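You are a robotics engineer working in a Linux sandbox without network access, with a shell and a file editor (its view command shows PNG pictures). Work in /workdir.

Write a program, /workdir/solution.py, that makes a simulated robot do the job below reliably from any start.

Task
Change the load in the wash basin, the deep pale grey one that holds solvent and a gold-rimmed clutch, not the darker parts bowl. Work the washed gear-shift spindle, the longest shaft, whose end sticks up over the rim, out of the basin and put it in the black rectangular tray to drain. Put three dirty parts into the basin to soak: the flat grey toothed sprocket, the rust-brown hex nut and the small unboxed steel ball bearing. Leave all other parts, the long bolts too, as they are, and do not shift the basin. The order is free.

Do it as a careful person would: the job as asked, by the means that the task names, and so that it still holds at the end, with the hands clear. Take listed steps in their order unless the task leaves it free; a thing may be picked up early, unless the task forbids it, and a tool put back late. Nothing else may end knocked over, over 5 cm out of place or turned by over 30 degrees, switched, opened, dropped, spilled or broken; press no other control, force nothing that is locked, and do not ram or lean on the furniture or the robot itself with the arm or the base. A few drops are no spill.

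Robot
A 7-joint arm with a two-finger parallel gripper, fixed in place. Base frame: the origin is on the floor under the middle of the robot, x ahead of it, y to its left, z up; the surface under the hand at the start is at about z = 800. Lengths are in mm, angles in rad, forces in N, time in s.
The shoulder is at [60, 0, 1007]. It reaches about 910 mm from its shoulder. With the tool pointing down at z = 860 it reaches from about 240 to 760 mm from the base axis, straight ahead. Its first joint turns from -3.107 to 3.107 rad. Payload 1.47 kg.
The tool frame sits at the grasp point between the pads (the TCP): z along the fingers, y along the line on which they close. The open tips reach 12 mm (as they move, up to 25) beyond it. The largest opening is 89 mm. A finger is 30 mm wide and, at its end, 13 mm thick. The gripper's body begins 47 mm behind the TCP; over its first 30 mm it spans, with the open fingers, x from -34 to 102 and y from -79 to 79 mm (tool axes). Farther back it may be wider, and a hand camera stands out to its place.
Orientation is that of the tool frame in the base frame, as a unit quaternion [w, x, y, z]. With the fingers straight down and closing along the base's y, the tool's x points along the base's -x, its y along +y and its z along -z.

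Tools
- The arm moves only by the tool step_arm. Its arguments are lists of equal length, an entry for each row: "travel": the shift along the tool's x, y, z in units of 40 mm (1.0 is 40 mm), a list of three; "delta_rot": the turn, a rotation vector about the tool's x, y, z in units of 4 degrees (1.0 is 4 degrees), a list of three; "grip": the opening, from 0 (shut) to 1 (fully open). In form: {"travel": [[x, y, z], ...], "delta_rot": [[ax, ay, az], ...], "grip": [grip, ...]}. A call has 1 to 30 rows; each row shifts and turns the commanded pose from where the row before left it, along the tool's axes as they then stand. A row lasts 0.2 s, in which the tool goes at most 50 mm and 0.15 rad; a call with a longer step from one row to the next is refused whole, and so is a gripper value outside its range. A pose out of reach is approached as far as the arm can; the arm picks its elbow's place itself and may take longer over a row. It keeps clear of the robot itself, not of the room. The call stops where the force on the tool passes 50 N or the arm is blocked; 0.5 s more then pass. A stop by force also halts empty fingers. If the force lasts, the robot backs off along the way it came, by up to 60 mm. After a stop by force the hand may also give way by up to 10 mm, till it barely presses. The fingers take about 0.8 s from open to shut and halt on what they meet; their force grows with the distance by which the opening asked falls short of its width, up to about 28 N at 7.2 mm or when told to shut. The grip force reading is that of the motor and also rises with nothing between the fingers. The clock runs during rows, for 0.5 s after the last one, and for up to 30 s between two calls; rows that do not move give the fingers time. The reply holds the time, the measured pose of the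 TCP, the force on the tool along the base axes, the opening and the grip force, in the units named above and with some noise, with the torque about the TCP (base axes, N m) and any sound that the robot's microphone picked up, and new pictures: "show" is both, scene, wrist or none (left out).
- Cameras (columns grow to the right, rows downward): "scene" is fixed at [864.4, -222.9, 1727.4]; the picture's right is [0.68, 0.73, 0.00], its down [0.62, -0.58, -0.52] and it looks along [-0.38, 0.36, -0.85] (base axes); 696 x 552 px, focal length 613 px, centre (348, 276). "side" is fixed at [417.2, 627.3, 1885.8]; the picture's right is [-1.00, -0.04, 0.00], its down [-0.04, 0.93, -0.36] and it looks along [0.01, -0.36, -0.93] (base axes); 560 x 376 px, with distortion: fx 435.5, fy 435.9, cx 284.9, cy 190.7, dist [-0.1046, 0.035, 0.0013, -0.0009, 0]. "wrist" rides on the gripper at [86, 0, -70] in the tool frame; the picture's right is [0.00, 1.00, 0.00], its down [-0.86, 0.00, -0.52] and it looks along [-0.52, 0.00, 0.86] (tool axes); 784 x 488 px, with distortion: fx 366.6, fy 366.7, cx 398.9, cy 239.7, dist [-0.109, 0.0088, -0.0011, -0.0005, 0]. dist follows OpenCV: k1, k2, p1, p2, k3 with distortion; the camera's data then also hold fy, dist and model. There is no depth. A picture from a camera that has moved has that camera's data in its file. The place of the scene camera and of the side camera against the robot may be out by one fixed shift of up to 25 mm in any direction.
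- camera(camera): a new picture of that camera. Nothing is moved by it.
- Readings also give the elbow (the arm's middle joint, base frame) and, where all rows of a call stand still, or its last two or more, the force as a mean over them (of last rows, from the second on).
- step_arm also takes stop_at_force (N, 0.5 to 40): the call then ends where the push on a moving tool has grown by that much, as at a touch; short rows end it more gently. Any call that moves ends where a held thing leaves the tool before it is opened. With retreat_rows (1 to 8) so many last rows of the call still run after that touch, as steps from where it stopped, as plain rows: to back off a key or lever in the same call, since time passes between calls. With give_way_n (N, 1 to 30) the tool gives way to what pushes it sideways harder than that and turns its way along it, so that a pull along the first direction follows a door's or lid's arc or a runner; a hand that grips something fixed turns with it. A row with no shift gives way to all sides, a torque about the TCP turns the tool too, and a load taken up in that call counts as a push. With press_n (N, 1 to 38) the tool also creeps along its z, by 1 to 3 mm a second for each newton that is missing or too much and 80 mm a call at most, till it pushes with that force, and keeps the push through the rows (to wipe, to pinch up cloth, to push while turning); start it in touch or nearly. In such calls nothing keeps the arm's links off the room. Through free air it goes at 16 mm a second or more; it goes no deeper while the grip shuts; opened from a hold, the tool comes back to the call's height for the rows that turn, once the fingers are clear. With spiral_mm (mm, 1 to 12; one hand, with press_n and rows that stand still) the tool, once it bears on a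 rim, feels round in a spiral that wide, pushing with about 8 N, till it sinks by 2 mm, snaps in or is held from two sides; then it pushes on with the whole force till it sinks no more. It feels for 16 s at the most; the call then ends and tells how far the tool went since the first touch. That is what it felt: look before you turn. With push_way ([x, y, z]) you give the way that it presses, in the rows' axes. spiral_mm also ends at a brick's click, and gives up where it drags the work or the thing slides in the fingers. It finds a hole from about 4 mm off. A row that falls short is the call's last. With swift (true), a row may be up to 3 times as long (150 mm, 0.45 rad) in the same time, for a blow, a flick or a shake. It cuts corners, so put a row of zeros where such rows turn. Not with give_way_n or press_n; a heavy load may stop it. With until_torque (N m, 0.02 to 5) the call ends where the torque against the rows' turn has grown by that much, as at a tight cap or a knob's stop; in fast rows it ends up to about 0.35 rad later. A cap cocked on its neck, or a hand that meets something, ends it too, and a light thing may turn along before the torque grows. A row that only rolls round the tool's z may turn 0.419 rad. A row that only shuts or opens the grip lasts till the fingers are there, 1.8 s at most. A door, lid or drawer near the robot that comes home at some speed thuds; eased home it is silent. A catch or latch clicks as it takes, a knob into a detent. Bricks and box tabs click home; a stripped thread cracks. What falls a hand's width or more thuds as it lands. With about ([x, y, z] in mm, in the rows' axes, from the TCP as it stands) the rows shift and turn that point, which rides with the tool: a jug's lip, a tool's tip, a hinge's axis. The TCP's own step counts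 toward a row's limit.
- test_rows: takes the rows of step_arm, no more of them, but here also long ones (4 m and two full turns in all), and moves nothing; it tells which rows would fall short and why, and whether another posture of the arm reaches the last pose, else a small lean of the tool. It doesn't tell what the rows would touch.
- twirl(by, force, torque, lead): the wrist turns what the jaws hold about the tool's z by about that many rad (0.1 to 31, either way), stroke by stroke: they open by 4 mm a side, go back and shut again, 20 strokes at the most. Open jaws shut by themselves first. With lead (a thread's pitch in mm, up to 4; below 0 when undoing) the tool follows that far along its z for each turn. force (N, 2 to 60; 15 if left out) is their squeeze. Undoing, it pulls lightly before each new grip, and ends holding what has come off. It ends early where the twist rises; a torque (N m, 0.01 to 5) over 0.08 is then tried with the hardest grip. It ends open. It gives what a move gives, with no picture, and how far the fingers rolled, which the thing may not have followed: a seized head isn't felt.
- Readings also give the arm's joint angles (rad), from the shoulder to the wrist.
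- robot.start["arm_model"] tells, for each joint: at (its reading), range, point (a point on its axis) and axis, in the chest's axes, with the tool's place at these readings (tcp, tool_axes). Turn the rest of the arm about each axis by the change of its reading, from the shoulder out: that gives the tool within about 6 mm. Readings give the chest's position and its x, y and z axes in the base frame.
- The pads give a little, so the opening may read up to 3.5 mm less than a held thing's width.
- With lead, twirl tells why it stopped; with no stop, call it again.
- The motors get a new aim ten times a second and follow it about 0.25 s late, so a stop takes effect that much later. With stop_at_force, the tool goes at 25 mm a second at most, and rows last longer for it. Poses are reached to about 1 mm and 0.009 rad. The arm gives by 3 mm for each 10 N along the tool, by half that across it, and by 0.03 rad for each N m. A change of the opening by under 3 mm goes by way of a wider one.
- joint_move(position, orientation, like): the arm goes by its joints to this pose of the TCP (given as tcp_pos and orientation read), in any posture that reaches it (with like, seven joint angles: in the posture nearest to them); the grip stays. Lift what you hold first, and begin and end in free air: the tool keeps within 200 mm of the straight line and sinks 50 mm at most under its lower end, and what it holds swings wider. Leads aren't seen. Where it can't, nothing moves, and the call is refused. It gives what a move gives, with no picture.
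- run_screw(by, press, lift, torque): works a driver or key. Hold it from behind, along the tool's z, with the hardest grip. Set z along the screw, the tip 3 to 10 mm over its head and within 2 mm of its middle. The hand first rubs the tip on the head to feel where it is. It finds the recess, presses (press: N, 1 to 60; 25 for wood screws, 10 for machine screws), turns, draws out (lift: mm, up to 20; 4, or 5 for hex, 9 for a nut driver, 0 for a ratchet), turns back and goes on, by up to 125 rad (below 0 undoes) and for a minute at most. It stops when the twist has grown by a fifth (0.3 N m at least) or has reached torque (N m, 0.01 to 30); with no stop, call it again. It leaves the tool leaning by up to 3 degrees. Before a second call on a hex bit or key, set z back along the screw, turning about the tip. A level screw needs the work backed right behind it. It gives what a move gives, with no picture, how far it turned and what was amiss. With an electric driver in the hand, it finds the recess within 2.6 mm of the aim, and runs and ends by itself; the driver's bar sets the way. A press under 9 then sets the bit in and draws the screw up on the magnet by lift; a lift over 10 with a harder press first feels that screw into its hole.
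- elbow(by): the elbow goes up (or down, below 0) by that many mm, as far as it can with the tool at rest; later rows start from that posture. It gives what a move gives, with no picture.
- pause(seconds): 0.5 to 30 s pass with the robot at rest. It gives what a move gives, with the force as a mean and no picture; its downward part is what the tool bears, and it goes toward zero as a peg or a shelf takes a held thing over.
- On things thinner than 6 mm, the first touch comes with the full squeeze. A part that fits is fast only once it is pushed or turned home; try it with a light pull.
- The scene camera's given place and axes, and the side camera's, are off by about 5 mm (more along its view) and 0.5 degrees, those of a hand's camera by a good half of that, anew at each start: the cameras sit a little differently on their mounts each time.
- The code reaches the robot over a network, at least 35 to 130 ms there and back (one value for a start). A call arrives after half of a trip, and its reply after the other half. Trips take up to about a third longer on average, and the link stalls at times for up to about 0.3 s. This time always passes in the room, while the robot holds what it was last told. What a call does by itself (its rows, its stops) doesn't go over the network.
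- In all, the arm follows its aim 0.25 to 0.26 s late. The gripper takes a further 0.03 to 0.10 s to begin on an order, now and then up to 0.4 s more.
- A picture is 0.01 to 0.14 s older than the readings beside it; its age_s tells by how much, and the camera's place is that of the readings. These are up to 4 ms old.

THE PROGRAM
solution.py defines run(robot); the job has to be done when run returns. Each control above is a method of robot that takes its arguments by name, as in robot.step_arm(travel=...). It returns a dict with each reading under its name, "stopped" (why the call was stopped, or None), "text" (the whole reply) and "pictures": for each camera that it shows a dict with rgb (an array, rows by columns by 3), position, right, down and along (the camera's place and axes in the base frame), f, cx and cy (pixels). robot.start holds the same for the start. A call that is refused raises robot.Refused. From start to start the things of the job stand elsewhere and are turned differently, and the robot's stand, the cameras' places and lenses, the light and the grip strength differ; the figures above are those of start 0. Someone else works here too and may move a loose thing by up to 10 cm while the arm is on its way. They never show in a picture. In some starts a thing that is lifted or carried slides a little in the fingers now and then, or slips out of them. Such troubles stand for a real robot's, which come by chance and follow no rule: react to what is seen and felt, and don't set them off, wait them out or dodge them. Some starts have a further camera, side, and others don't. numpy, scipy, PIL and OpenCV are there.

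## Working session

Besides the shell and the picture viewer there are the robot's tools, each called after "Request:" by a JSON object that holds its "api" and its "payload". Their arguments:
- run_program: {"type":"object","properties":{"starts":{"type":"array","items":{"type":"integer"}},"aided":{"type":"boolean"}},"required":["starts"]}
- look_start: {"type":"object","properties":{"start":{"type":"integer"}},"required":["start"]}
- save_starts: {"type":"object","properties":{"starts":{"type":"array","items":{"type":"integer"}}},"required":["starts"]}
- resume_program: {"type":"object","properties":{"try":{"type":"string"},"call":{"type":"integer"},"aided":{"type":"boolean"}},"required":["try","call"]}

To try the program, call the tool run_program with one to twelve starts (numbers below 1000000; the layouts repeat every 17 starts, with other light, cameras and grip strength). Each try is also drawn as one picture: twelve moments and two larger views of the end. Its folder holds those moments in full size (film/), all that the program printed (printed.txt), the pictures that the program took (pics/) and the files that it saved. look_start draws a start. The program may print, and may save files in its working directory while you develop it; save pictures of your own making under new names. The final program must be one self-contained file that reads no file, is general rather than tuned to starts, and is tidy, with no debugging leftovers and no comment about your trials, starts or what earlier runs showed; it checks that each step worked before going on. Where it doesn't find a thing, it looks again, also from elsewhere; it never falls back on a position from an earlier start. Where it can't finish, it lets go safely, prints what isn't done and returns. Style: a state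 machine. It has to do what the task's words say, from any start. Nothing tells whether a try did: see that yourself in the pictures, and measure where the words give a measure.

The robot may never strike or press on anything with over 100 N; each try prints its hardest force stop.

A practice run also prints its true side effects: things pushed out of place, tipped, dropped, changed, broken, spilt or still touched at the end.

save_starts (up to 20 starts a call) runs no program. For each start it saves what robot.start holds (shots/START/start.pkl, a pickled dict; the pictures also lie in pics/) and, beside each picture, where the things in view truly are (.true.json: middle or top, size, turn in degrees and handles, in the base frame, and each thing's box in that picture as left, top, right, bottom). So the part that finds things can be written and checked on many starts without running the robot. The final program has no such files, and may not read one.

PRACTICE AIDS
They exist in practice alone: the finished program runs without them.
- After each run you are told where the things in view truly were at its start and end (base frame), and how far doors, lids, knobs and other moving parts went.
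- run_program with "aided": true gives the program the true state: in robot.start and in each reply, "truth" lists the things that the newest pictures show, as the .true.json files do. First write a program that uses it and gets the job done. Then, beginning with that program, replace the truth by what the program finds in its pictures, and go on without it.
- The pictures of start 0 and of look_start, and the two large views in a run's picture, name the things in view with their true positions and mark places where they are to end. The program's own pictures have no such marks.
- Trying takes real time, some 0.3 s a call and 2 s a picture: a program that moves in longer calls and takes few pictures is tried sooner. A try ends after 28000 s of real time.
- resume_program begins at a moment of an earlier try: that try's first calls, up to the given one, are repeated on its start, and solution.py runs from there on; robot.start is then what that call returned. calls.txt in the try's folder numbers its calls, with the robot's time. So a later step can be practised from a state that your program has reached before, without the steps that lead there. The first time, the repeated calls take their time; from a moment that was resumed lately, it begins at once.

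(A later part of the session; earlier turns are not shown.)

View /workdir/dev/a.png

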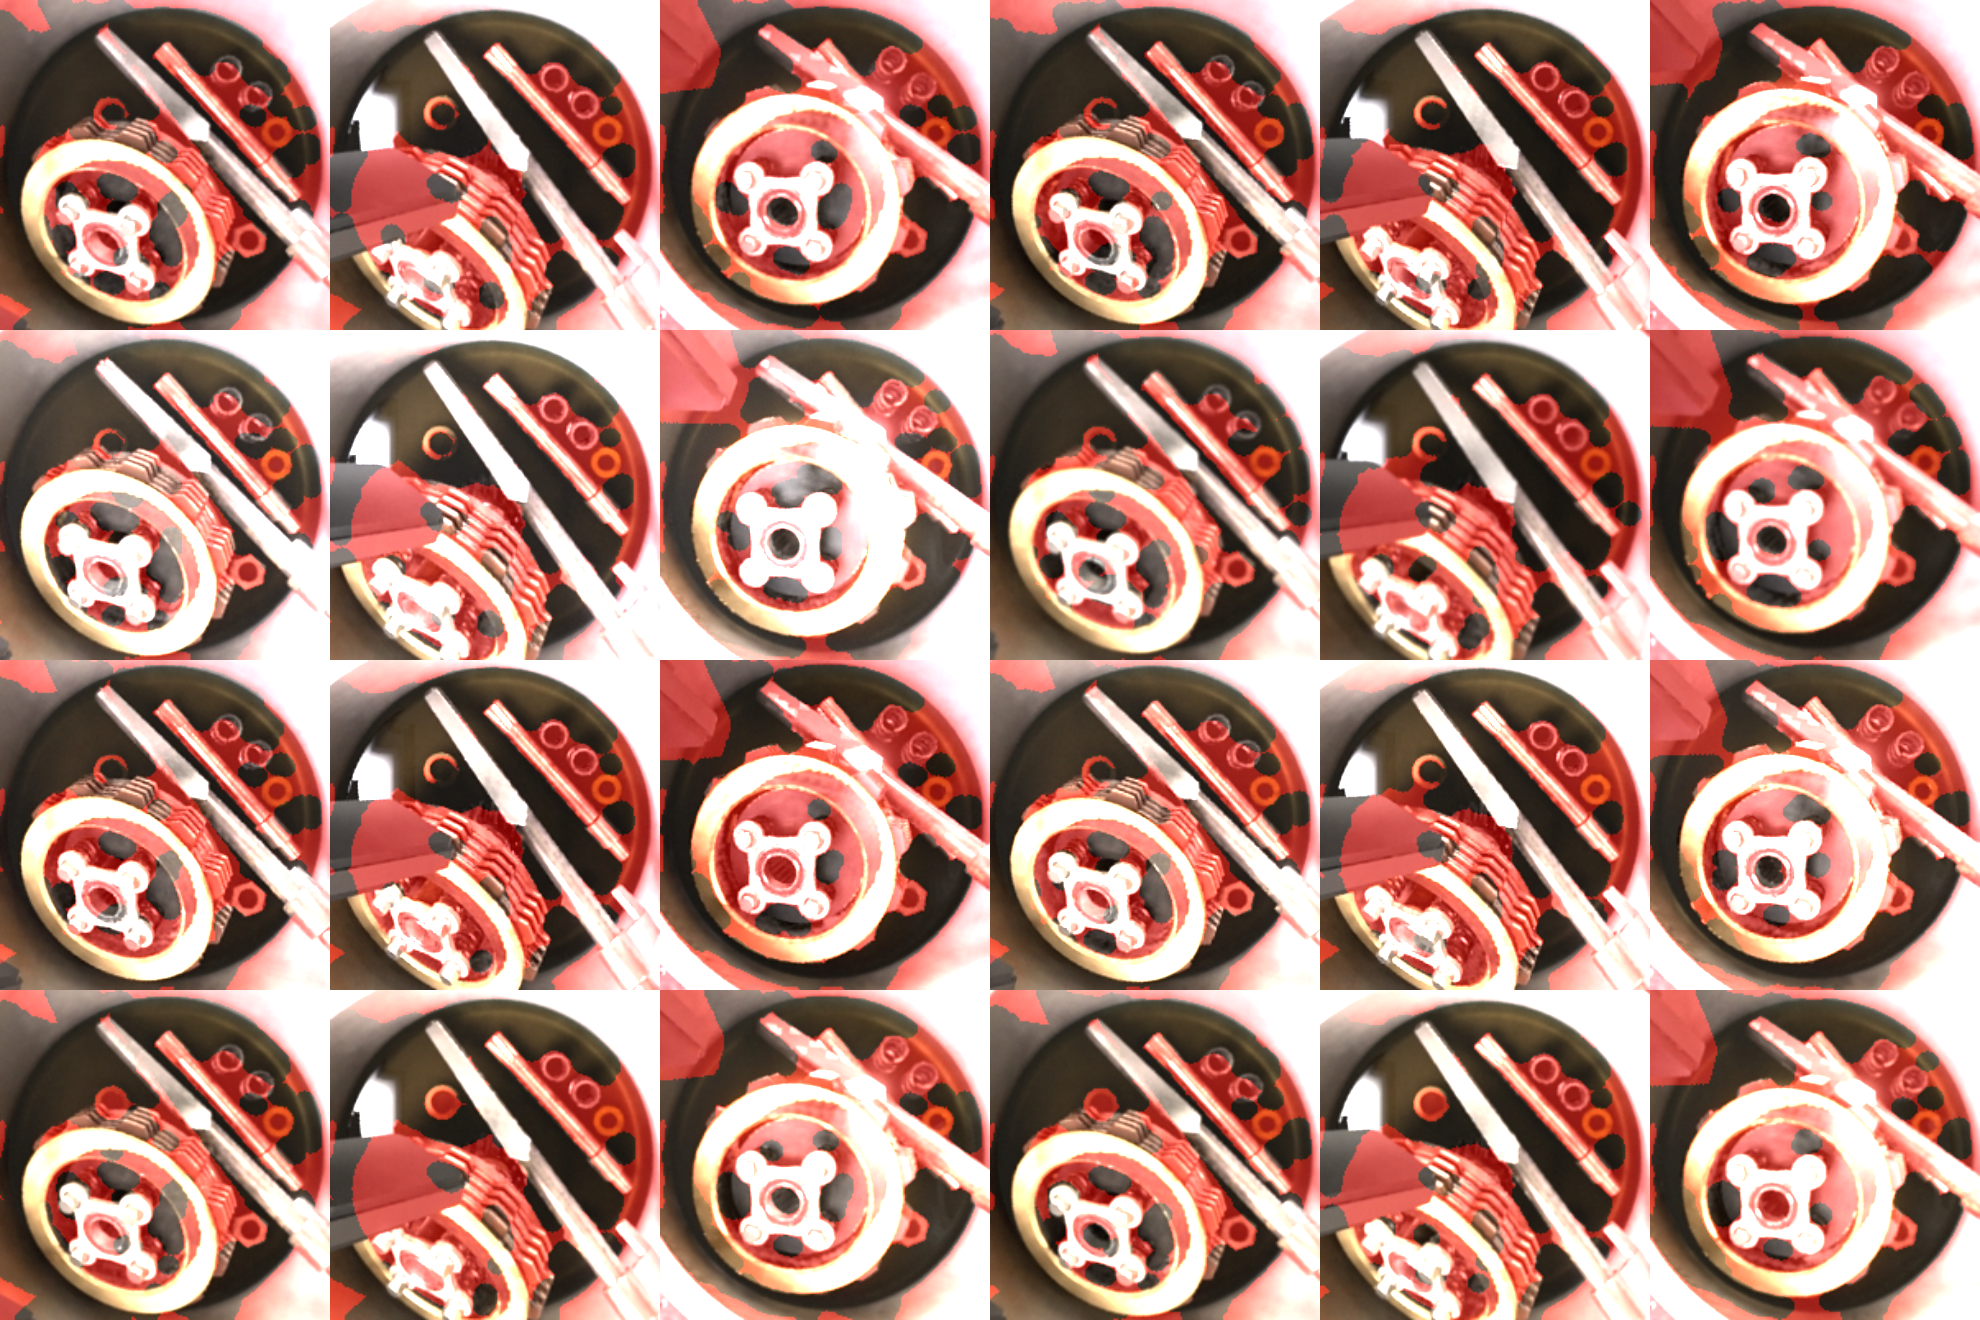

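```bash
cd /workdir; ls; ls dev dev/src runs; wc -l dev/src/*; cat dev/src/a_core.py dev/src/b_hand.py
```

```text
dev
pics
runs
shots
solution.py
start0
dev:
a.png
an1.py
b.png
base.py
cal.pkl
cal.py
cal2.py
cal3.py
geo.py
geo2.py
geo3.py
hs.py
kin.py
lib.py
m0.png
m1.png
m2.png
mont.py
pk.py
proto.py
src
t1.py
t10.py
t2.py
t3.py
t4.py
t5.py
t6.py
t7.py
t8.py
t9.py
z1.py
z2.py
z3.py

dev/src:
a_core.py
b_hand.py
c_find.py
d_parts.py
e_plan.py

runs:
002_start0
003_start0
004_start0
005_start1
005_start11
005_start12
005_start13
005_start15
005_start3
005_start4
005_start9
  206 dev/src/a_core.py
   77 dev/src/b_hand.py
  301 dev/src/c_find.py
  126 dev/src/d_parts.py
  226 dev/src/e_plan.py
  936 total
"""Change the load of the wash basin: spindle out into the tray, three dirty parts in.

Lengths are in mm and angles in degrees unless a name says otherwise; places are in the base frame.
"""
import copy
import itertools
from dataclasses import dataclass

import cv2
import numpy as np
from scipy import ndimage
from scipy.spatial.transform import Rotation

UP = np.array([0.0, 0.0, 1.0])
BENCH = 800.0


# ---------------------------------------------------------------- geometry

def unit(v):
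    return v / np.maximum(np.linalg.norm(v, axis=-1, keepdims=True), 1e-9)


def dot(a, b):
    return np.sum(a * b, axis=-1)


def heading(degrees):
    """The level unit vector of a compass direction."""
    a = np.radians(degrees)
    return np.stack([np.cos(a), np.sin(a), np.zeros_like(a)], -1)


def turned(rotation_vectors):
    return Rotation.from_rotvec(rotation_vectors, degrees=True).as_matrix()


def placed(points, origin, axes):
    """Points of a body in the base frame, for one pose or for many."""
    return origin[..., None, :] + points @ np.swapaxes(axes, -1, -2)


def segment(a, b, step):
    return np.linspace(a, b, int(np.linalg.norm(np.subtract(b, a)) / step) + 2)


def straight(a, b, step):
    """Points and tangents of a straight edge."""
    points = segment(a, b, step)
    return points, np.broadcast_to(unit(points[-1] - points[0]), points.shape)


def circle(radius, height=0.0, count=60):
    """Points and tangents of a level circle round the origin."""
    angles = np.arange(count) * 360 / count
    return radius * heading(angles) + height * UP, heading(angles + 90)


def joined(*outlines):
    return tuple(np.vstack(part) for part in zip(*outlines))


def minimise(cost, guess, spread, rounds=14, count=120):
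    """Cross-entropy search. cost takes a row for each candidate; gives the best row and its cost."""
    random = np.random.default_rng(0)
    best = mean = np.array(guess, float)
    cover = np.diag(np.square(np.array(spread, float)))
    for _ in range(rounds):
        tried = random.multivariate_normal(mean, cover, count, method="eigh")
        tried[0] = best
        costs = cost(tried)
        elite = tried[np.argsort(costs)[:count // 7]]
        best, mean = elite[0], elite.mean(0)
        cover = 0.75 * np.cov(elite.T) + 0.25 * cover
    return best, float(costs.min())


def explore(cost, low, high, count=3000, keep=3):
    """Searches a whole box: the best few of many random candidates are refined."""
    tried = np.random.default_rng(0).uniform(low, high, (count, len(low)))
    costs = np.concatenate([cost(rows) for rows in np.array_split(tried, count // 250)])
    spread = np.subtract(high, low) / 14
    return min((minimise(cost, tried[k], spread) for k in np.argsort(costs)[:keep]), key=lambda fit: fit[1])


# ---------------------------------------------------------------- pictures

def edge_field(rgb, thin):
    """Edge directions as doubled-angle vectors, of nearly unit length on any clear edge."""
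    light = np.sqrt(rgb.mean(2) + 10)
    smooth = cv2.GaussianBlur(np.dstack([light, (rgb[..., 0] - rgb[..., 2]) / light]), (0, 0), 0.8)
    gx, gy = cv2.Sobel(smooth, cv2.CV_32F, 1, 0) / 8, cv2.Sobel(smooth, cv2.CV_32F, 0, 1) / 8
    stronger = np.argmax(gx * gx + gy * gy, 2)[..., None]
    gx, gy = (np.take_along_axis(g, stronger, 2)[..., 0] for g in (gx, gy))
    size = np.hypot(gx, gy) + 1e-6
    weight = size ** 2 / (size ** 2 + 0.15 ** 2)
    if thin:
        v, u = np.indices(size.shape, np.float32)
        ahead, behind = (cv2.remap(size, u + k * gx / size, v + k * gy / size, cv2.INTER_LINEAR)
                         for k in (1, -1))
        weight *= np.clip(1 + 4 * (size - np.maximum(ahead, behind)) / size, 0, 1)
    return np.dstack([gx * gx - gy * gy, 2 * gx * gy]) * (weight / size ** 2)[..., None]


class View:
    """A picture with its camera. offset corrects the camera's place, along its own axes."""

    def __init__(self, picture, offset=np.zeros(3)):
        self.rgb = np.asarray(picture["rgb"], np.float32)
        self.grey = self.rgb.mean(2)
        self.axes = np.array([picture["right"], picture["down"], picture["along"]], float)
        self.eye = np.array(picture["position"], float) + offset @ self.axes
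        self.lens = np.array([[picture["f"], 0, picture["cx"]],
                              [0, picture.get("fy", picture["f"]), picture["cy"]], [0, 0, 1.0]])
        self.dist = np.array(picture.get("dist", np.zeros(5)), float)
        self.clear = np.ones(self.grey.shape, np.float32)
        self.blurred = {}

    def pixels(self, points):
        local = ((points - self.eye) @ self.axes.T).astype(np.float32)
        depth = np.maximum(local[..., 2], 1)
        x, y = np.clip(local[..., 0] / depth, -1.7, 1.7), np.clip(local[..., 1] / depth, -1.7, 1.7)
        k1, k2, p1, p2, k3 = self.dist.tolist()
        r = x * x + y * y
        gain = np.maximum(1 + r * (k1 + r * (k2 + r * k3)), 0.7)
        u = x * gain + 2 * p1 * x * y + p2 * (r + 2 * x * x)
        v = y * gain + 2 * p2 * x * y + p1 * (r + 2 * y * y)
        (fx, _, cx), (_, fy, cy) = self.lens[:2].tolist()
        return np.stack([fx * u + cx, fy * v + cy], -1)

    def rays(self, pixels):
        flat = cv2.undistortPoints(np.array(pixels, float).reshape(-1, 1, 2), self.lens, self.dist)
        return unit(np.insert(flat[:, 0], 2, 1, axis=1) @ self.axes)

    def read(self, layer, points):
        """A layer of the picture at points in space (an array of rows of them); 0 outside it."""
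        return cv2.remap(layer, self.pixels(points), None, cv2.INTER_LINEAR)

    def without(self, *bodies):
        """This view, disregarding what convex bodies with the given corners cover."""
        view = copy.copy(self)
        view.clear, view.blurred = self.clear.copy(), {}
        for corners in bodies:
            hull = cv2.convexHull(self.pixels(corners).round().astype(np.int32))
            cv2.fillConvexPoly(view.clear, hull, 0)
            cv2.polylines(view.clear, [hull], True, 0, 9)
        return view

    def support(self, points, tangents, blur):
        """For each point of an outline, how well an edge of the picture runs along it (-1 to 1)."""
        if blur not in self.blurred:
            field = edge_field(self.rgb, thin=True) * self.clear[..., None]
            self.blurred[blur] = cv2.GaussianBlur(field, (0, 0), blur) * (0.8 + 0.9 * blur)
        here = self.pixels(points)
        a, b = np.moveaxis(unit(self.pixels(points + tangents) - here), -1, 0)
        field = cv2.remap(self.blurred[blur], here, None, cv2.INTER_LINEAR)
        return np.clip(field[..., 0] * (b * b - a * a) - 2 * field[..., 1] * a * b, -1, 1)


class Chart:
    """A square, level grid of places round a centre, to look at pictures from straight above."""

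    def __init__(self, centre, half, step):
        self.step = step
        ticks = np.arange(-round(half / step), round(half / step) + 1) * step
        x, y = np.meshgrid(ticks, ticks)
        self.places = np.stack([x, y, np.zeros_like(x)], -1) + centre

    def at(self, layer, points, outside=0.0):
        """A layer of the chart under points (an array of rows of them)."""
        cells = ((points - self.places[0, 0])[..., :2] / self.step).astype(np.float32)
        return cv2.remap(layer.astype(np.float32), cells, None, cv2.INTER_LINEAR, borderValue=outside)

    def peaks(self, score, apart, count):
        """The places and values of the highest local peaks of a layer."""
        rows, columns = np.nonzero(score == ndimage.maximum_filter(score, int(apart / self.step)))
        order = np.argsort(-score[rows, columns])[:count]
        return [(self.places[r, c], score[r, c]) for r, c in zip(rows[order], columns[order])]

    def edges(self, view):
        field = edge_field(view.read(view.rgb, self.places), thin=False)
        return field * cv2.erode(view.read(view.clear, self.places), np.ones((5, 5)))[..., None]

    def match(self, field, outline, blur):
        """How well an edge field follows a level outline centred on each place."""
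        points, tangents = outline
        reach = int((np.abs(points[:, :2]).max() + 3 * blur) / self.step) + 2
        columns, rows = (points[:, :2] / self.step + reach).round().astype(int).T
        a, b = tangents[:, 0], tangents[:, 1]
        score = 0
        for channel, weights in enumerate((b * b - a * a, -2 * a * b)):
            kernel = np.zeros((2 * reach + 1,) * 2, np.float32)
            np.add.at(kernel, (rows, columns), weights / len(points))
            kernel = cv2.GaussianBlur(kernel, (0, 0), blur / self.step)
            score += cv2.filter2D(field[..., channel], -1, kernel, borderType=cv2.BORDER_CONSTANT)
        return score


def fit_outline(views, outline, guess, spread, blurs=(2.5, 1.0)):
    """Fits the parameters of outline(parameters, view) to the edges of the views."""
    for blur in blurs:
        def cost(rows):
            return -np.mean([view.support(*outline(rows, view), blur).mean(-1) for view in views], 0)
        guess, misfit = minimise(cost, guess, spread)
        spread = np.multiply(spread, 0.35)
    return guess, -misfit


# ---------------------------------------------------------------- the hand's shape

FULL_OPENING = 89.0
CAMERA_MOUNT = np.array([86.0, 0.0, -70.0])
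MIRROR = np.array([1, -1, 1])
OPEN_FINGER_PROFILE = np.array([(15, 52.9, -18), (15, 51.2, 9.3), (15, 44.4, 9.3),
                                (-15, 44.6, 10.6), (-15, 44.5, -22)])


def tip_reach(opening):
    """How far the finger tips stand beyond the TCP; they swing on 55 mm links."""
    return np.sqrt(55 ** 2 - (opening / 2 - 9) ** 2) - 30


def box_shell(xs, ys, zs, step=12):
    ticks = [np.linspace(a, b, int(np.ceil((b - a) / step)) + 1) for a, b in (xs, ys, zs)]
    grid = np.stack(np.meshgrid(*ticks, indexing="ij"), -1)
    outside = np.ones(grid.shape[:3], bool)
    outside[1:-1, 1:-1, 1:-1] = False
    return grid[outside]


def finger_shape(opening):
    """Points on the finger at +y, in the tool frame."""
    points = []
    for back in (0, 6, 13, 21, 30, 39, 48, 57, 66):
        inner, outer = max(0, back - 48), 6.5 + 0.45 * back
        points += [(x, opening / 2 + y, tip_reach(opening) - back)
                   for x in (-15, -5, 5, 15) for y in (inner, outer)]
    return np.array(points)


def hand_shape(opening):
    """Points on the whole hand, in the tool frame."""
    side = np.vstack([finger_shape(opening), box_shell((-7, 7), (62, 79), (-62, -42)),
                      box_shell((-7, 7), (72, 86), (-88, -60))])
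    body = box_shell((-23, 23), (-53, 53), (-150, -47), 14)
    body[:, 0] *= 1 + (-47 - body[:, 2]) / 160
    return np.vstack([side, side * MIRROR, body, box_shell((-57, -33), (-15, 15), (-122, -80), 15),
                      box_shell((74, 112), (-16, 16), (-100, -64), 16)])


def tool_axes(compass, lean, roll=0.0):
    """The tool leaning from straight down towards a compass direction, the camera on that side."""
    angles = np.stack(np.broadcast_arrays(compass, -lean, -roll), -1)
    return Rotation.from_euler("ZYZ", angles, degrees=True).as_matrix() * [1, -1, -1]


def camera_offset(shots):
    """How far the hand camera sits from its given place, from the open fingers' silhouettes."""
    mount = np.mean([(picture["position"] - place) @ axes for picture, place, axes in shots], 0)
    pose = {name: np.mean([picture[name] @ axes for picture, _, axes in shots], 0)
            for name in ("right", "down", "along")}
    view = View(dict(shots[0][0], position=mount, rgb=np.mean([s[0]["rgb"] for s in shots], 0), **pose))
    light = cv2.GaussianBlur(np.log(view.grey + 8), (0, 0), 1)
    corners = OPEN_FINGER_PROFILE
    points = np.vstack([np.linspace(a, b, 12)[1:-1] for a, b in zip(corners, corners[1:])])
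    tangents = np.repeat(unit(np.diff(corners, axis=0)), 10, 0)
    points, tangents = joined((points, tangents), (points * MIRROR, -tangents * MIRROR))
    offset = np.zeros(3)
    for gap, spread in ((16, 4), (6, 2), (2, 0.7)):
        def cost(rows):
            shifted = points - (rows @ view.axes)[:, None]
            here = view.pixels(shifted)
            out = gap * unit(view.pixels(shifted + tangents) - here)[..., ::-1] * np.float32([-1, 1])
            inside, outside = (cv2.remap(light, here + side, None, cv2.INTER_LINEAR,
                                         borderMode=cv2.BORDER_REPLICATE) for side in (-out, out))
            return np.tanh(inside - outside).mean(-1)
        offset, misfit = minimise(cost, offset, [spread] * 3)
    return offset if misfit < -0.3 else np.zeros(3)


def wrist_view(picture, place, axes, opening, offset):
    fingers = [placed(finger_shape(opening) * side, place, axes) for side in (1, MIRROR)]
    return View(picture, offset).without(*fingers)
```

```bash
cd /workdir; cat dev/src/c_find.py dev/src/d_parts.py
```

```text
# ---------------------------------------------------------------- the things: shapes and finders

def cylinder_gap(points, centre, axis, radius, half_length):
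    """Signed distance from points to a solid cylinder."""
    offset = points - centre
    along = offset @ axis
    out = np.sqrt(np.maximum(dot(offset, offset) - along ** 2, 0)) - radius
    over = np.abs(along) - half_length
    return np.hypot(np.maximum(out, 0), np.maximum(over, 0)) + np.minimum(np.maximum(out, over), 0)


def wall_gap(out, height, foot, top, rim_width):
    """Distance to a flaring wall with a rolled rim, in its cross-section (outward, upward)."""
    dx, dz = np.subtract(top, foot)
    share = np.clip(((out - foot[0]) * dx + (height - foot[1]) * dz) / (dx * dx + dz * dz), 0, 1)
    wall = np.hypot(out - foot[0] - share * dx, height - foot[1] - share * dz) - 2
    rim = np.hypot(out - np.clip(out, top[0] + 3, top[0] + rim_width - 5), height - top[1]) - 5
    return np.minimum(wall, rim)


@dataclass
class Basin:
    """The wash basin; origin is the middle of its foot."""
    origin: np.ndarray
    RIM, HEIGHT, FLOOR_RADIUS, FLOOR = 121.0, 92.0, 89.0, 4.0
    OUTLINE = joined(circle(121.2, 90.8), circle(107.8, 92.5), circle(94.5, 14))

    def radius_of(self, points):
        return np.linalg.norm((points - self.origin)[..., :2], axis=-1)

    def gap(self, points):
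        height = points[..., 2] - self.origin[2]
        return np.minimum(wall_gap(self.radius_of(points), height, (91, 2), (111, 87), 11),
                          height - self.FLOOR)

    def refit(self, views):
        points, tangents = self.OUTLINE
        shift, score = fit_outline(
            views, lambda rows, _: (points + self.origin + np.insert(rows, 2, 0, 1)[:, None], tangents),
            [0, 0], [4, 4])
        return Basin(self.origin + np.append(shift, 0)), score


def basin_candidates(views):
    """Round vessels of the basin's size, the palest first."""
    chart = Chart(np.array([550, 0, BENCH + Basin.HEIGHT]), 750, 2.5)
    found = []
    for view in views:
        for place, score in chart.peaks(chart.match(chart.edges(view), circle(Basin.RIM, 0, 200), 2), 150, 2):
            basin = Basin(place - Basin.HEIGHT * UP)
            wall = view.read(view.grey, basin.origin + circle(102, 70)[0][None])
            found.append((score * np.mean(wall) / np.mean(view.grey), basin))
    found.sort(key=lambda item: -item[0])
    distinct = []
    for _, basin in found:
        if all(other.radius_of(basin.origin) > 100 for other in distinct):
            distinct.append(basin)
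    return distinct


@dataclass
class Clutch:
    """The clutch in the basin; centre is the middle of its gold rim."""
    centre: np.ndarray
    axis: np.ndarray

    def gap(self, points):
        return np.min([cylinder_gap(points, self.centre - depth * self.axis, self.axis, radius, half)
                       for depth, radius, half in ((18, 56, 13), (5, 53, 5), (0, 28, 10))], 0)


def find_clutch(views, basin):
    """Fits the gold rim, first by its colour and then by its edges. None if there is no such rim."""
    def ring(rows, outline):
        axes = turned(np.insert(rows[:, 3:], 2, 0, 1))
        return placed(outline[0], rows[:, :3], axes), outline[1] @ np.swapaxes(axes, 1, 2)

    gold = []
    for view in views:
        yellow = 3 * (view.rgb[..., 1] - view.rgb[..., 2]) / (view.rgb.sum(2) + 30)
        yellow -= np.median(view.read(yellow, basin.origin + circle(106, 75)[0][None]))
        gold.append(cv2.GaussianBlur(np.clip(yellow / 0.1 - 0.8, 0, 1) * np.clip(view.grey / 45 - 0.9, 0, 1), (0, 0), 5))

    def cost(rows):
        points = ring(rows, circle(46, 0, 30))[0]
        return -np.mean([view.read(layer, points).mean(-1) for view, layer in zip(views, gold)], 0)

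    middle, span = np.r_[basin.origin + 50 * UP, 0, 0], np.array([55, 55, 35, 50, 50])
    guess, misfit = explore(cost, middle - span, middle + span)
    if misfit > -0.45:
        return None
    rim = joined(circle(53.2), circle(39))
    row, _ = fit_outline(views, lambda rows, _: ring(rows, rim), guess, [1.5] * 5)
    return Clutch(row[:3], turned(np.append(row[3:], 0))[:, 2])


def rounded_rectangle(half_x, half_y, corner, height, step=9):
    pieces = []
    for quarter, (sx, sy) in enumerate(((1, 1), (-1, 1), (-1, -1), (1, -1))):
        angles = 90 * quarter + np.array([22.5, 45, 67.5])
        middle = np.array([sx * (half_x - corner), sy * (half_y - corner), height])
        pieces.append((middle + corner * heading(angles), heading(angles + 90)))
    for side in (1, -1):
        for a, b in (((side * half_x, corner - half_y, height), (side * half_x, half_y - corner, height)),
                     ((corner - half_x, side * half_y, height), (half_x - corner, side * half_y, height))):
            pieces.append(straight(a, b, step))
    return joined(*pieces)


@dataclass
class Tray:
    """The drain tray; origin is the middle of its floor, and the long sides run along its y."""
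    origin: np.ndarray
    axes: np.ndarray
    HALF, CORNER, HEIGHT = np.array([110.0, 161.0]), 22.0, 47.0
    OUTLINE = joined(rounded_rectangle(121, 171, 27, 45), rounded_rectangle(111, 161.5, 23, 0))

    def section(self, points):
        """How far points lie outside the floor's edge, and how high above the floor."""
        local = (points - self.origin) @ self.axes
        past = np.abs(local[..., :2]) - (self.HALF - self.CORNER)
        out = np.linalg.norm(np.maximum(past, 0), axis=-1) + np.minimum(past.max(-1), 0) - self.CORNER
        return out, local[..., 2]

    def wall_gap(self, points):
        return wall_gap(*self.section(points), (2, 0), (12, 42), 13)

    def on_floor(self, points):
        """The points of the floor's plane straight under or over the given ones."""
        return points - (self.section(points)[1] / self.axes[2, 2])[..., None] * UP

    def walls(self):
        """The corners of the walls and rim, in short pieces."""
        corners = self.HALF * np.array([(1, 1), (-1, 1), (-1, -1), (1, -1), (1, 1)])
        foot = np.vstack([segment(a, b, 40)[:-1] for a, b in zip(corners, corners[1:])])
        rings = [np.insert(foot * (1 + out / self.HALF), 2, height, axis=1)
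                 for out, height in ((-3, 0), (10, self.HEIGHT), (25, self.HEIGHT), (25, self.HEIGHT - 8))]
        sections = placed(np.stack(rings, 1), self.origin, self.axes)
        return np.hstack([sections, np.roll(sections, 1, 0)])

    def refit(self, views, spread=3.0):
        def outline(rows, _):
            axes = turned(rows[:, 3:]) @ self.axes
            return (placed(self.OUTLINE[0], self.origin + rows[:, :3], axes),
                    self.OUTLINE[1] @ np.swapaxes(axes, 1, 2))
        row, score = fit_outline(views, outline, np.zeros(6), spread * np.array([1, 1, 1, 0.6, 0.6, 0.4]),
                                 (4, 2, 1))
        return Tray(self.origin + row[:3], turned(row[3:]) @ self.axes), score


def tray_candidates(views):
    """Rectangles of the tray's size, the clearest first."""
    chart = Chart(np.array([550, 0, BENCH + 5 + Tray.HEIGHT]), 750, 3)
    field = sum(chart.edges(view) for view in views)
    field /= np.maximum(sum(view.read(view.clear, chart.places) for view in views), 1)[..., None]
    points, tangents = rounded_rectangle(126, 176, 32, 0, 3)
    yaws = np.arange(-90, 90, 3)
    scores = np.array([chart.match(field, (points @ axes.T, tangents @ axes.T), 4)
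                       for axes in turned(yaws[:, None] * UP)])
    return [Tray(place - Tray.HEIGHT * UP, turned(chart.at(yaws[scores.argmax(0)], place[None, None])[0, 0] * UP))
            for place, _ in chart.peaks(scores.max(0), 120, 3)]


@dataclass
class Spindle:
    """The spindle; origin is its plain end, its x runs to the splined end and its z along the hooked arm."""
    origin: np.ndarray
    axes: np.ndarray
    LENGTH, COLLAR, RADIUS, COLLAR_RADIUS, ARM = 230.0, 169.0, 6.3, 8.3, 40.0
    BONES = np.vstack([segment((4, 0, 0), (226, 0, 0), 9), segment((168, 0, 9), (168, 0, 36), 9), [(150, 0, 31)]])

    def bones(self):
        """Points along shaft and arm; the metal lies within about RADIUS of them."""
        return placed(self.BONES, self.origin, self.axes)

    def point(self, along):
        return self.origin + along * self.axes[:, 0]

    def gap(self, points):
        return np.min([np.linalg.norm(points - bone, axis=-1) for bone in self.bones()], 0) - self.RADIUS - 1


def spindle_marks():
    """Rows of (along, sideways, towards the eye, 1 if the edge runs crosswise, weight).

    The spindle's outline counts for it; edges that run on beside or beyond it count against it.
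    """
    def sides(first, last, radius, step, weight):
        return [(s, side * radius, 0, 0, weight) for s in np.arange(first, last, step) for side in (1, -1)]

    def end(along, radius):
        return [(along, k * radius, radius * np.sqrt(1 - k * k), 1, 1) for k in (-0.5, 0, 0.5)]

    marks = np.array(sides(5, 98, 6.6, 10, 1) + sides(5, 98, 14, 20, -1)
                     + sides(102, 158, 6.3, 6, 1.5) + sides(102, 158, 10.5, 12, -2)
                     + sides(162, 179, 8.3, 5, 1.5) + sides(184, 230, 5.5, 6, 1.5) + sides(184, 230, 9.5, 12, -2)
                     + end(0, 3) + end(160, 8.3) + end(179, 8.3) + end(230, 2)
                     + sides(237, 260, 5.5, 10, -2) + sides(-28, -6, 6.3, 10, -2))
    marks[:, 4] /= marks[marks[:, 4] > 0, 4].sum()
    return marks


SPINDLE_MARKS = spindle_marks()


def spindle_scores(views, origin, direction, blur, marks=SPINDLE_MARKS):
    """How well the views show spindles with these plain ends and directions (0 to 1)."""
    total = 0
    for view in views:
        across = unit(np.cross(direction, origin - view.eye))
        frame = np.stack([direction, across, np.cross(direction, across)], -2)
        support = view.support(origin[:, None] + marks[:, :3] @ frame, frame[:, marks[:, 3].astype(int)], blur)
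        total += np.maximum(support, 0) @ marks[:, 4]
    return total / len(views)


def shaft_lines(views, centre, radius):
    """Guesses for the spindle's axis, from pairs of straight edges in two views: points and directions."""
    edges = []
    for view in views:
        lines = cv2.createLineSegmentDetector().detect((16 * np.sqrt(view.grey)).astype(np.uint8))[0]
        lines = np.zeros((0, 2, 2)) if lines is None else lines.reshape(-1, 2, 2)
        u, v = lines.mean(1).astype(int).T
        lines = lines[view.clear[v, u] > 0]
        lines = lines[np.argsort(-np.linalg.norm(lines[:, 0] - lines[:, 1], axis=1))[:90]]
        edges.append(view.rays(lines).reshape(-1, 2, 3))
    points, directions = [], []
    for (one, a), (two, b) in itertools.combinations(zip(views, edges), 2):
        i, j, side_a, side_b = (index.ravel() for index in np.meshgrid(range(len(a)), range(len(b)), (1, -1), (1, -1)))
        na, nb = unit(np.cross(a[:, 0], a[:, 1]))[i], unit(np.cross(b[:, 0], b[:, 1]))[j]
        direction = np.cross(na, nb)
        keep = np.linalg.norm(direction, axis=1) > 0.12
        i, j, side_a, side_b, na, nb = (x[keep] for x in (i, j, side_a, side_b, na, nb))
        direction, middle = unit(direction[keep]), unit(a[i].sum(1))
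        eye = one.eye + Spindle.RADIUS * side_a[:, None] * na
        point = eye + middle * ((dot(nb, two.eye - eye) + Spindle.RADIUS * side_b) / dot(nb, middle))[:, None]
        keep = ((np.linalg.norm((point - centre)[:, :2], axis=1) < radius) & (np.abs(direction[:, 2]) < 0.85)
                & (point[:, 2] > BENCH - 5) & (point[:, 2] < BENCH + 140)
                & (dot(unit(point - two.eye), unit(b[j].sum(1))) > 0.93))
        points.append(point[keep])
        directions.append(direction[keep])
    return np.vstack(points), np.vstack(directions)


def refit_spindle(views, origin, direction, spread=2.0):
    def line(rows):
        way = unit(direction + rows[:, 3:] / 80)
        return origin + 150 * direction + rows[:, :3] - 150 * way, way

    row = np.zeros(6)
    for blur, size in ((1.6, spread), (1.0, spread / 2)):
        row, misfit = minimise(lambda rows: -spindle_scores(views, *line(rows), blur), row, [size] * 6, 10, 90)
    return -misfit, *(x[0] for x in line(row[None]))


def with_arm(views, origin, direction):
    """The spindle on this axis, turned so that its hooked arm fits the views, and how well that fits."""
    down = unit(np.cross(direction, np.cross(direction, UP)))
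    arms = turned(np.arange(-108, 109, 4)[:, None] * direction) @ down
    axes = np.stack([np.broadcast_to(direction, arms.shape), np.cross(arms, direction), arms], -1)
    corners = np.array([(160.5, 0, 9), (160.5, 0, 27), (144, 0, 26), (144, 0, 33),
                        (160, 0, 38), (172, 0, 37), (174, 0, 9)])
    points, tangents = joined(*[straight(a, b, 3) for a, b in zip(corners, corners[1:])])
    points = placed(points, origin, axes)
    support, seen = 0, 0.3
    for view in views:
        face_on = np.abs(axes[:, :, 1] @ unit(origin + Spindle.COLLAR * direction - view.eye))
        support += face_on * view.support(points, tangents @ np.swapaxes(axes, 1, 2), 1.6).mean(1)
        seen += face_on
    score = support / seen - (points[..., 2].min(1) < BENCH - 4)
    best = np.argmax(score - 0.1 * arms[:, 2])
    return Spindle(origin, axes[best]), score[best]


def find_spindle(views, centre, radius):
    """The spindle within a radius of a place, from three or more views; None if it isn't there."""
    points, directions = shaft_lines(views, centre, radius)
    strip = np.array([(s, side * out, 0, 0, weight) for s in range(-48, 49, 12) for side in (1, -1)
                      for out, weight in ((Spindle.RADIUS, 1), (12, -0.7))])
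    if not len(points):
        return None
    strong = spindle_scores(views, points[:30000], directions[:30000], 1.6, strip)
    slide = np.tile(np.arange(0, Spindle.LENGTH, 4.0), 2)[:, None]
    signs = np.repeat([1, -1], len(slide) // 2)[:, None]
    guesses = []
    for k in np.argsort(-strong)[:120]:
        way = signs * directions[k]
        origin = points[k] - slide * way
        scores = spindle_scores(views, origin, way, 1.6)
        guesses.append((scores.max(), origin[scores.argmax()], way[scores.argmax()]))
    guesses.sort(key=lambda guess: -guess[0])
    fits = []
    for _, origin, direction in guesses[:8]:
        score, origin, direction = refit_spindle(views, origin, direction)
        spindle, arm_score = with_arm(views, origin, direction)
        fits.append((score + 0.4 * arm_score, spindle))
    score, spindle = max(fits, key=lambda fit: fit[0])
    find_spindle.score = score; find_spindle.all=np.array([f[0] for f in fits])
    return spindle if score > 0.25 else None


def polar_kernel(chart, radius):
    ticks = np.arange(-int(radius / chart.step) - 1, int(radius / chart.step) + 2) * chart.step
    x, y = np.meshgrid(ticks, ticks)
    return np.hypot(x, y), np.arctan2(y, x)


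def band(distance, radius, width):
    weight = np.exp(-((distance - radius) / width) ** 2)
    return weight / weight.sum()


def filtered(layer, kernel):
    return cv2.filter2D(layer, -1, kernel.astype(np.float32))


def rings(*radii):
    return joined(*[circle(radius, 0, 120) for radius in radii])


def sprocket_likeness(chart, view):
    """Fourteen teeth round a hub with concentric edges."""
    light = np.log(view.read(view.grey, chart.places) + 10)
    distance, angle = polar_kernel(chart, 33)
    rim = band(distance, 27.8, 1.8)
    teeth = np.hypot(filtered(light, rim * np.cos(14 * angle)), filtered(light, rim * np.sin(14 * angle)))
    fine = light - cv2.GaussianBlur(light, (0, 0), 5 / chart.step)
    teeth /= np.sqrt(filtered(fine * fine, rim).clip(0)) + 0.02
    hub = chart.match(chart.edges(view), rings(9.5, 9.5, 13.5, 22), 0.8)
    return np.minimum(1.7 * teeth, 0.8 * teeth + 0.8 * hub)


def bearing_likeness(chart, view):
    """Two bright races with a duller shield between them, and nothing concentric beyond."""
    light = np.log(view.read(view.grey, chart.places) + 10)
    distance, _ = polar_kernel(chart, 18)
    shield = filtered(light, band(distance, 11.7, 1))
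    races = np.minimum(*(filtered(light, band(distance, radius, 0.8)) - shield for radius in (8.6, 14.6)))
    field = chart.edges(view)
    round_edges = np.minimum(chart.match(field, rings(7.3, 9.8), 0.8), chart.match(field, rings(13.7, 16), 0.8))
    beyond = np.maximum(chart.match(field, rings(22), 1), 0)
    rusty = filtered(rust_layer(chart, view), band(distance, 9, 2))
    return 0.8 * round_edges - 0.3 * beyond + 0.3 * np.tanh(races / 0.06) - 0.6 * rusty


def rust_layer(chart, view):
    rgb = view.read(view.rgb, chart.places)
    red, green, blue = np.moveaxis(rgb, -1, 0) / (rgb.mean(2) + 20)
    orange = np.minimum(red - green - 0.5 * np.maximum(green - blue - 0.2, 0), 3 * (green - blue))
    return np.clip(orange / 0.15 - 0.7, 0, 1)


def nut_likeness(chart, view):
    """A rust-coloured patch of the nut's size that stands alone."""
    rust = rust_layer(chart, view)
    distance, _ = polar_kernel(chart, 28)
    bore = chart.match(chart.edges(view), rings(5.5, 5.5, 10.8), 0.6)
    patch = filtered(rust, band(distance, 7.5, 2.5))
    return patch * (0.7 + 0.4 * bore) - 2 * filtered(rust, band(distance, 24, 3))


@dataclass(frozen=True)
class Part:
    name: str
    width: float
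    thickness: float
    likeness: object


PARTS = (Part("sprocket", 60.0, 7.0, sprocket_likeness), Part("hex nut", 23.0, 12.0, nut_likeness),
         Part("ball bearing", 32.0, 9.0, bearing_likeness))


def sightings(part, view, centre, half, step):
    """Places where one view shows something like the part: (likeness, the middle of its top), best first."""
    chart = Chart(centre, half, step)
    steep = unit(view.eye - chart.places)[..., 2] > 0.62
    score = part.likeness(chart, view) * view.read(view.clear, chart.places) * steep
    return [(value, place) for place, value in chart.peaks(score, 30, 4)]


def locate_part(part, views, near, half):
    """The middle of the part's top and its likeness, from views that look at it from different sides."""
    chart = Chart(near, half + 50, 0.5)
    layers = [part.likeness(chart, view) * view.read(view.clear, chart.places) for view in views]
    heights = np.arange(BENCH + 3, near[2] + 45, 0.5)
    best = (-1.0, near)
    for first, layer in zip(views, layers):
        inside = np.linalg.norm(chart.places - near, axis=-1) < half
        for place, _ in chart.peaks(layer * inside, 20, 2):
            line = first.eye + (place - first.eye) * ((heights - first.eye[2]) / (near[2] - first.eye[2]))[:, None]
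            crossings = [view.eye + (line - view.eye) * ((near[2] - view.eye[2]) / (heights - view.eye[2]))[:, None]
                         for view in views]
            score = np.mean([chart.at(other, points[None])[0] for other, points in zip(layers, crossings)], 0)
            best = max(best, (score.max(), line[score.argmax()]), key=lambda found: found[0])
    return best


def clutter(chart, views):
    """Where something lies on the chart's surface: sharp edges that every view puts at the same place."""
    agreed = np.ones(chart.places.shape[:2], np.float32)
    for view in views:
        rgb = view.read(view.rgb, chart.places)
        light = np.sqrt(rgb.mean(2) + 10)
        sharp = 0
        for layer in (light, (rgb[..., 0] - rgb[..., 2]) / light):
            fine = cv2.GaussianBlur(layer, (0, 0), 0.8 / chart.step) - cv2.GaussianBlur(layer, (0, 0), 2.5 / chart.step)
            sharp = np.maximum(sharp, np.abs(fine))
        hidden = view.read(view.clear, chart.places) < 0.99
        agreed = np.minimum(agreed, np.where(hidden, 1, ndimage.maximum_filter(sharp, int(3 / chart.step))))
    labels, _ = ndimage.label(ndimage.binary_closing(agreed > 0.16, iterations=2))
    return (labels > 0) & (np.bincount(labels.ravel())[labels] * chart.step ** 2 > 70)


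def basin_floor(chart, views):
    """Where the basin's floor is taken; bare floor is evenly dark under the solvent."""
    brush = cv2.getStructuringElement(cv2.MORPH_ELLIPSE, (int(13 / chart.step) | 1,) * 2)
    taken = True
    for view in views:
        light = np.log(cv2.GaussianBlur(view.read(view.grey, chart.places), (0, 0), 0.7 / chart.step) + 6)
        stands_out = light - cv2.morphologyEx(light, cv2.MORPH_OPEN, brush) > 0.22
        bright = light > np.percentile(light, 12) + 1
        hidden = view.read(view.clear, chart.places) < 0.99
        taken &= cv2.morphologyEx((stands_out | bright | hidden).astype(np.uint8), cv2.MORPH_CLOSE, brush) > 0
    return taken
```

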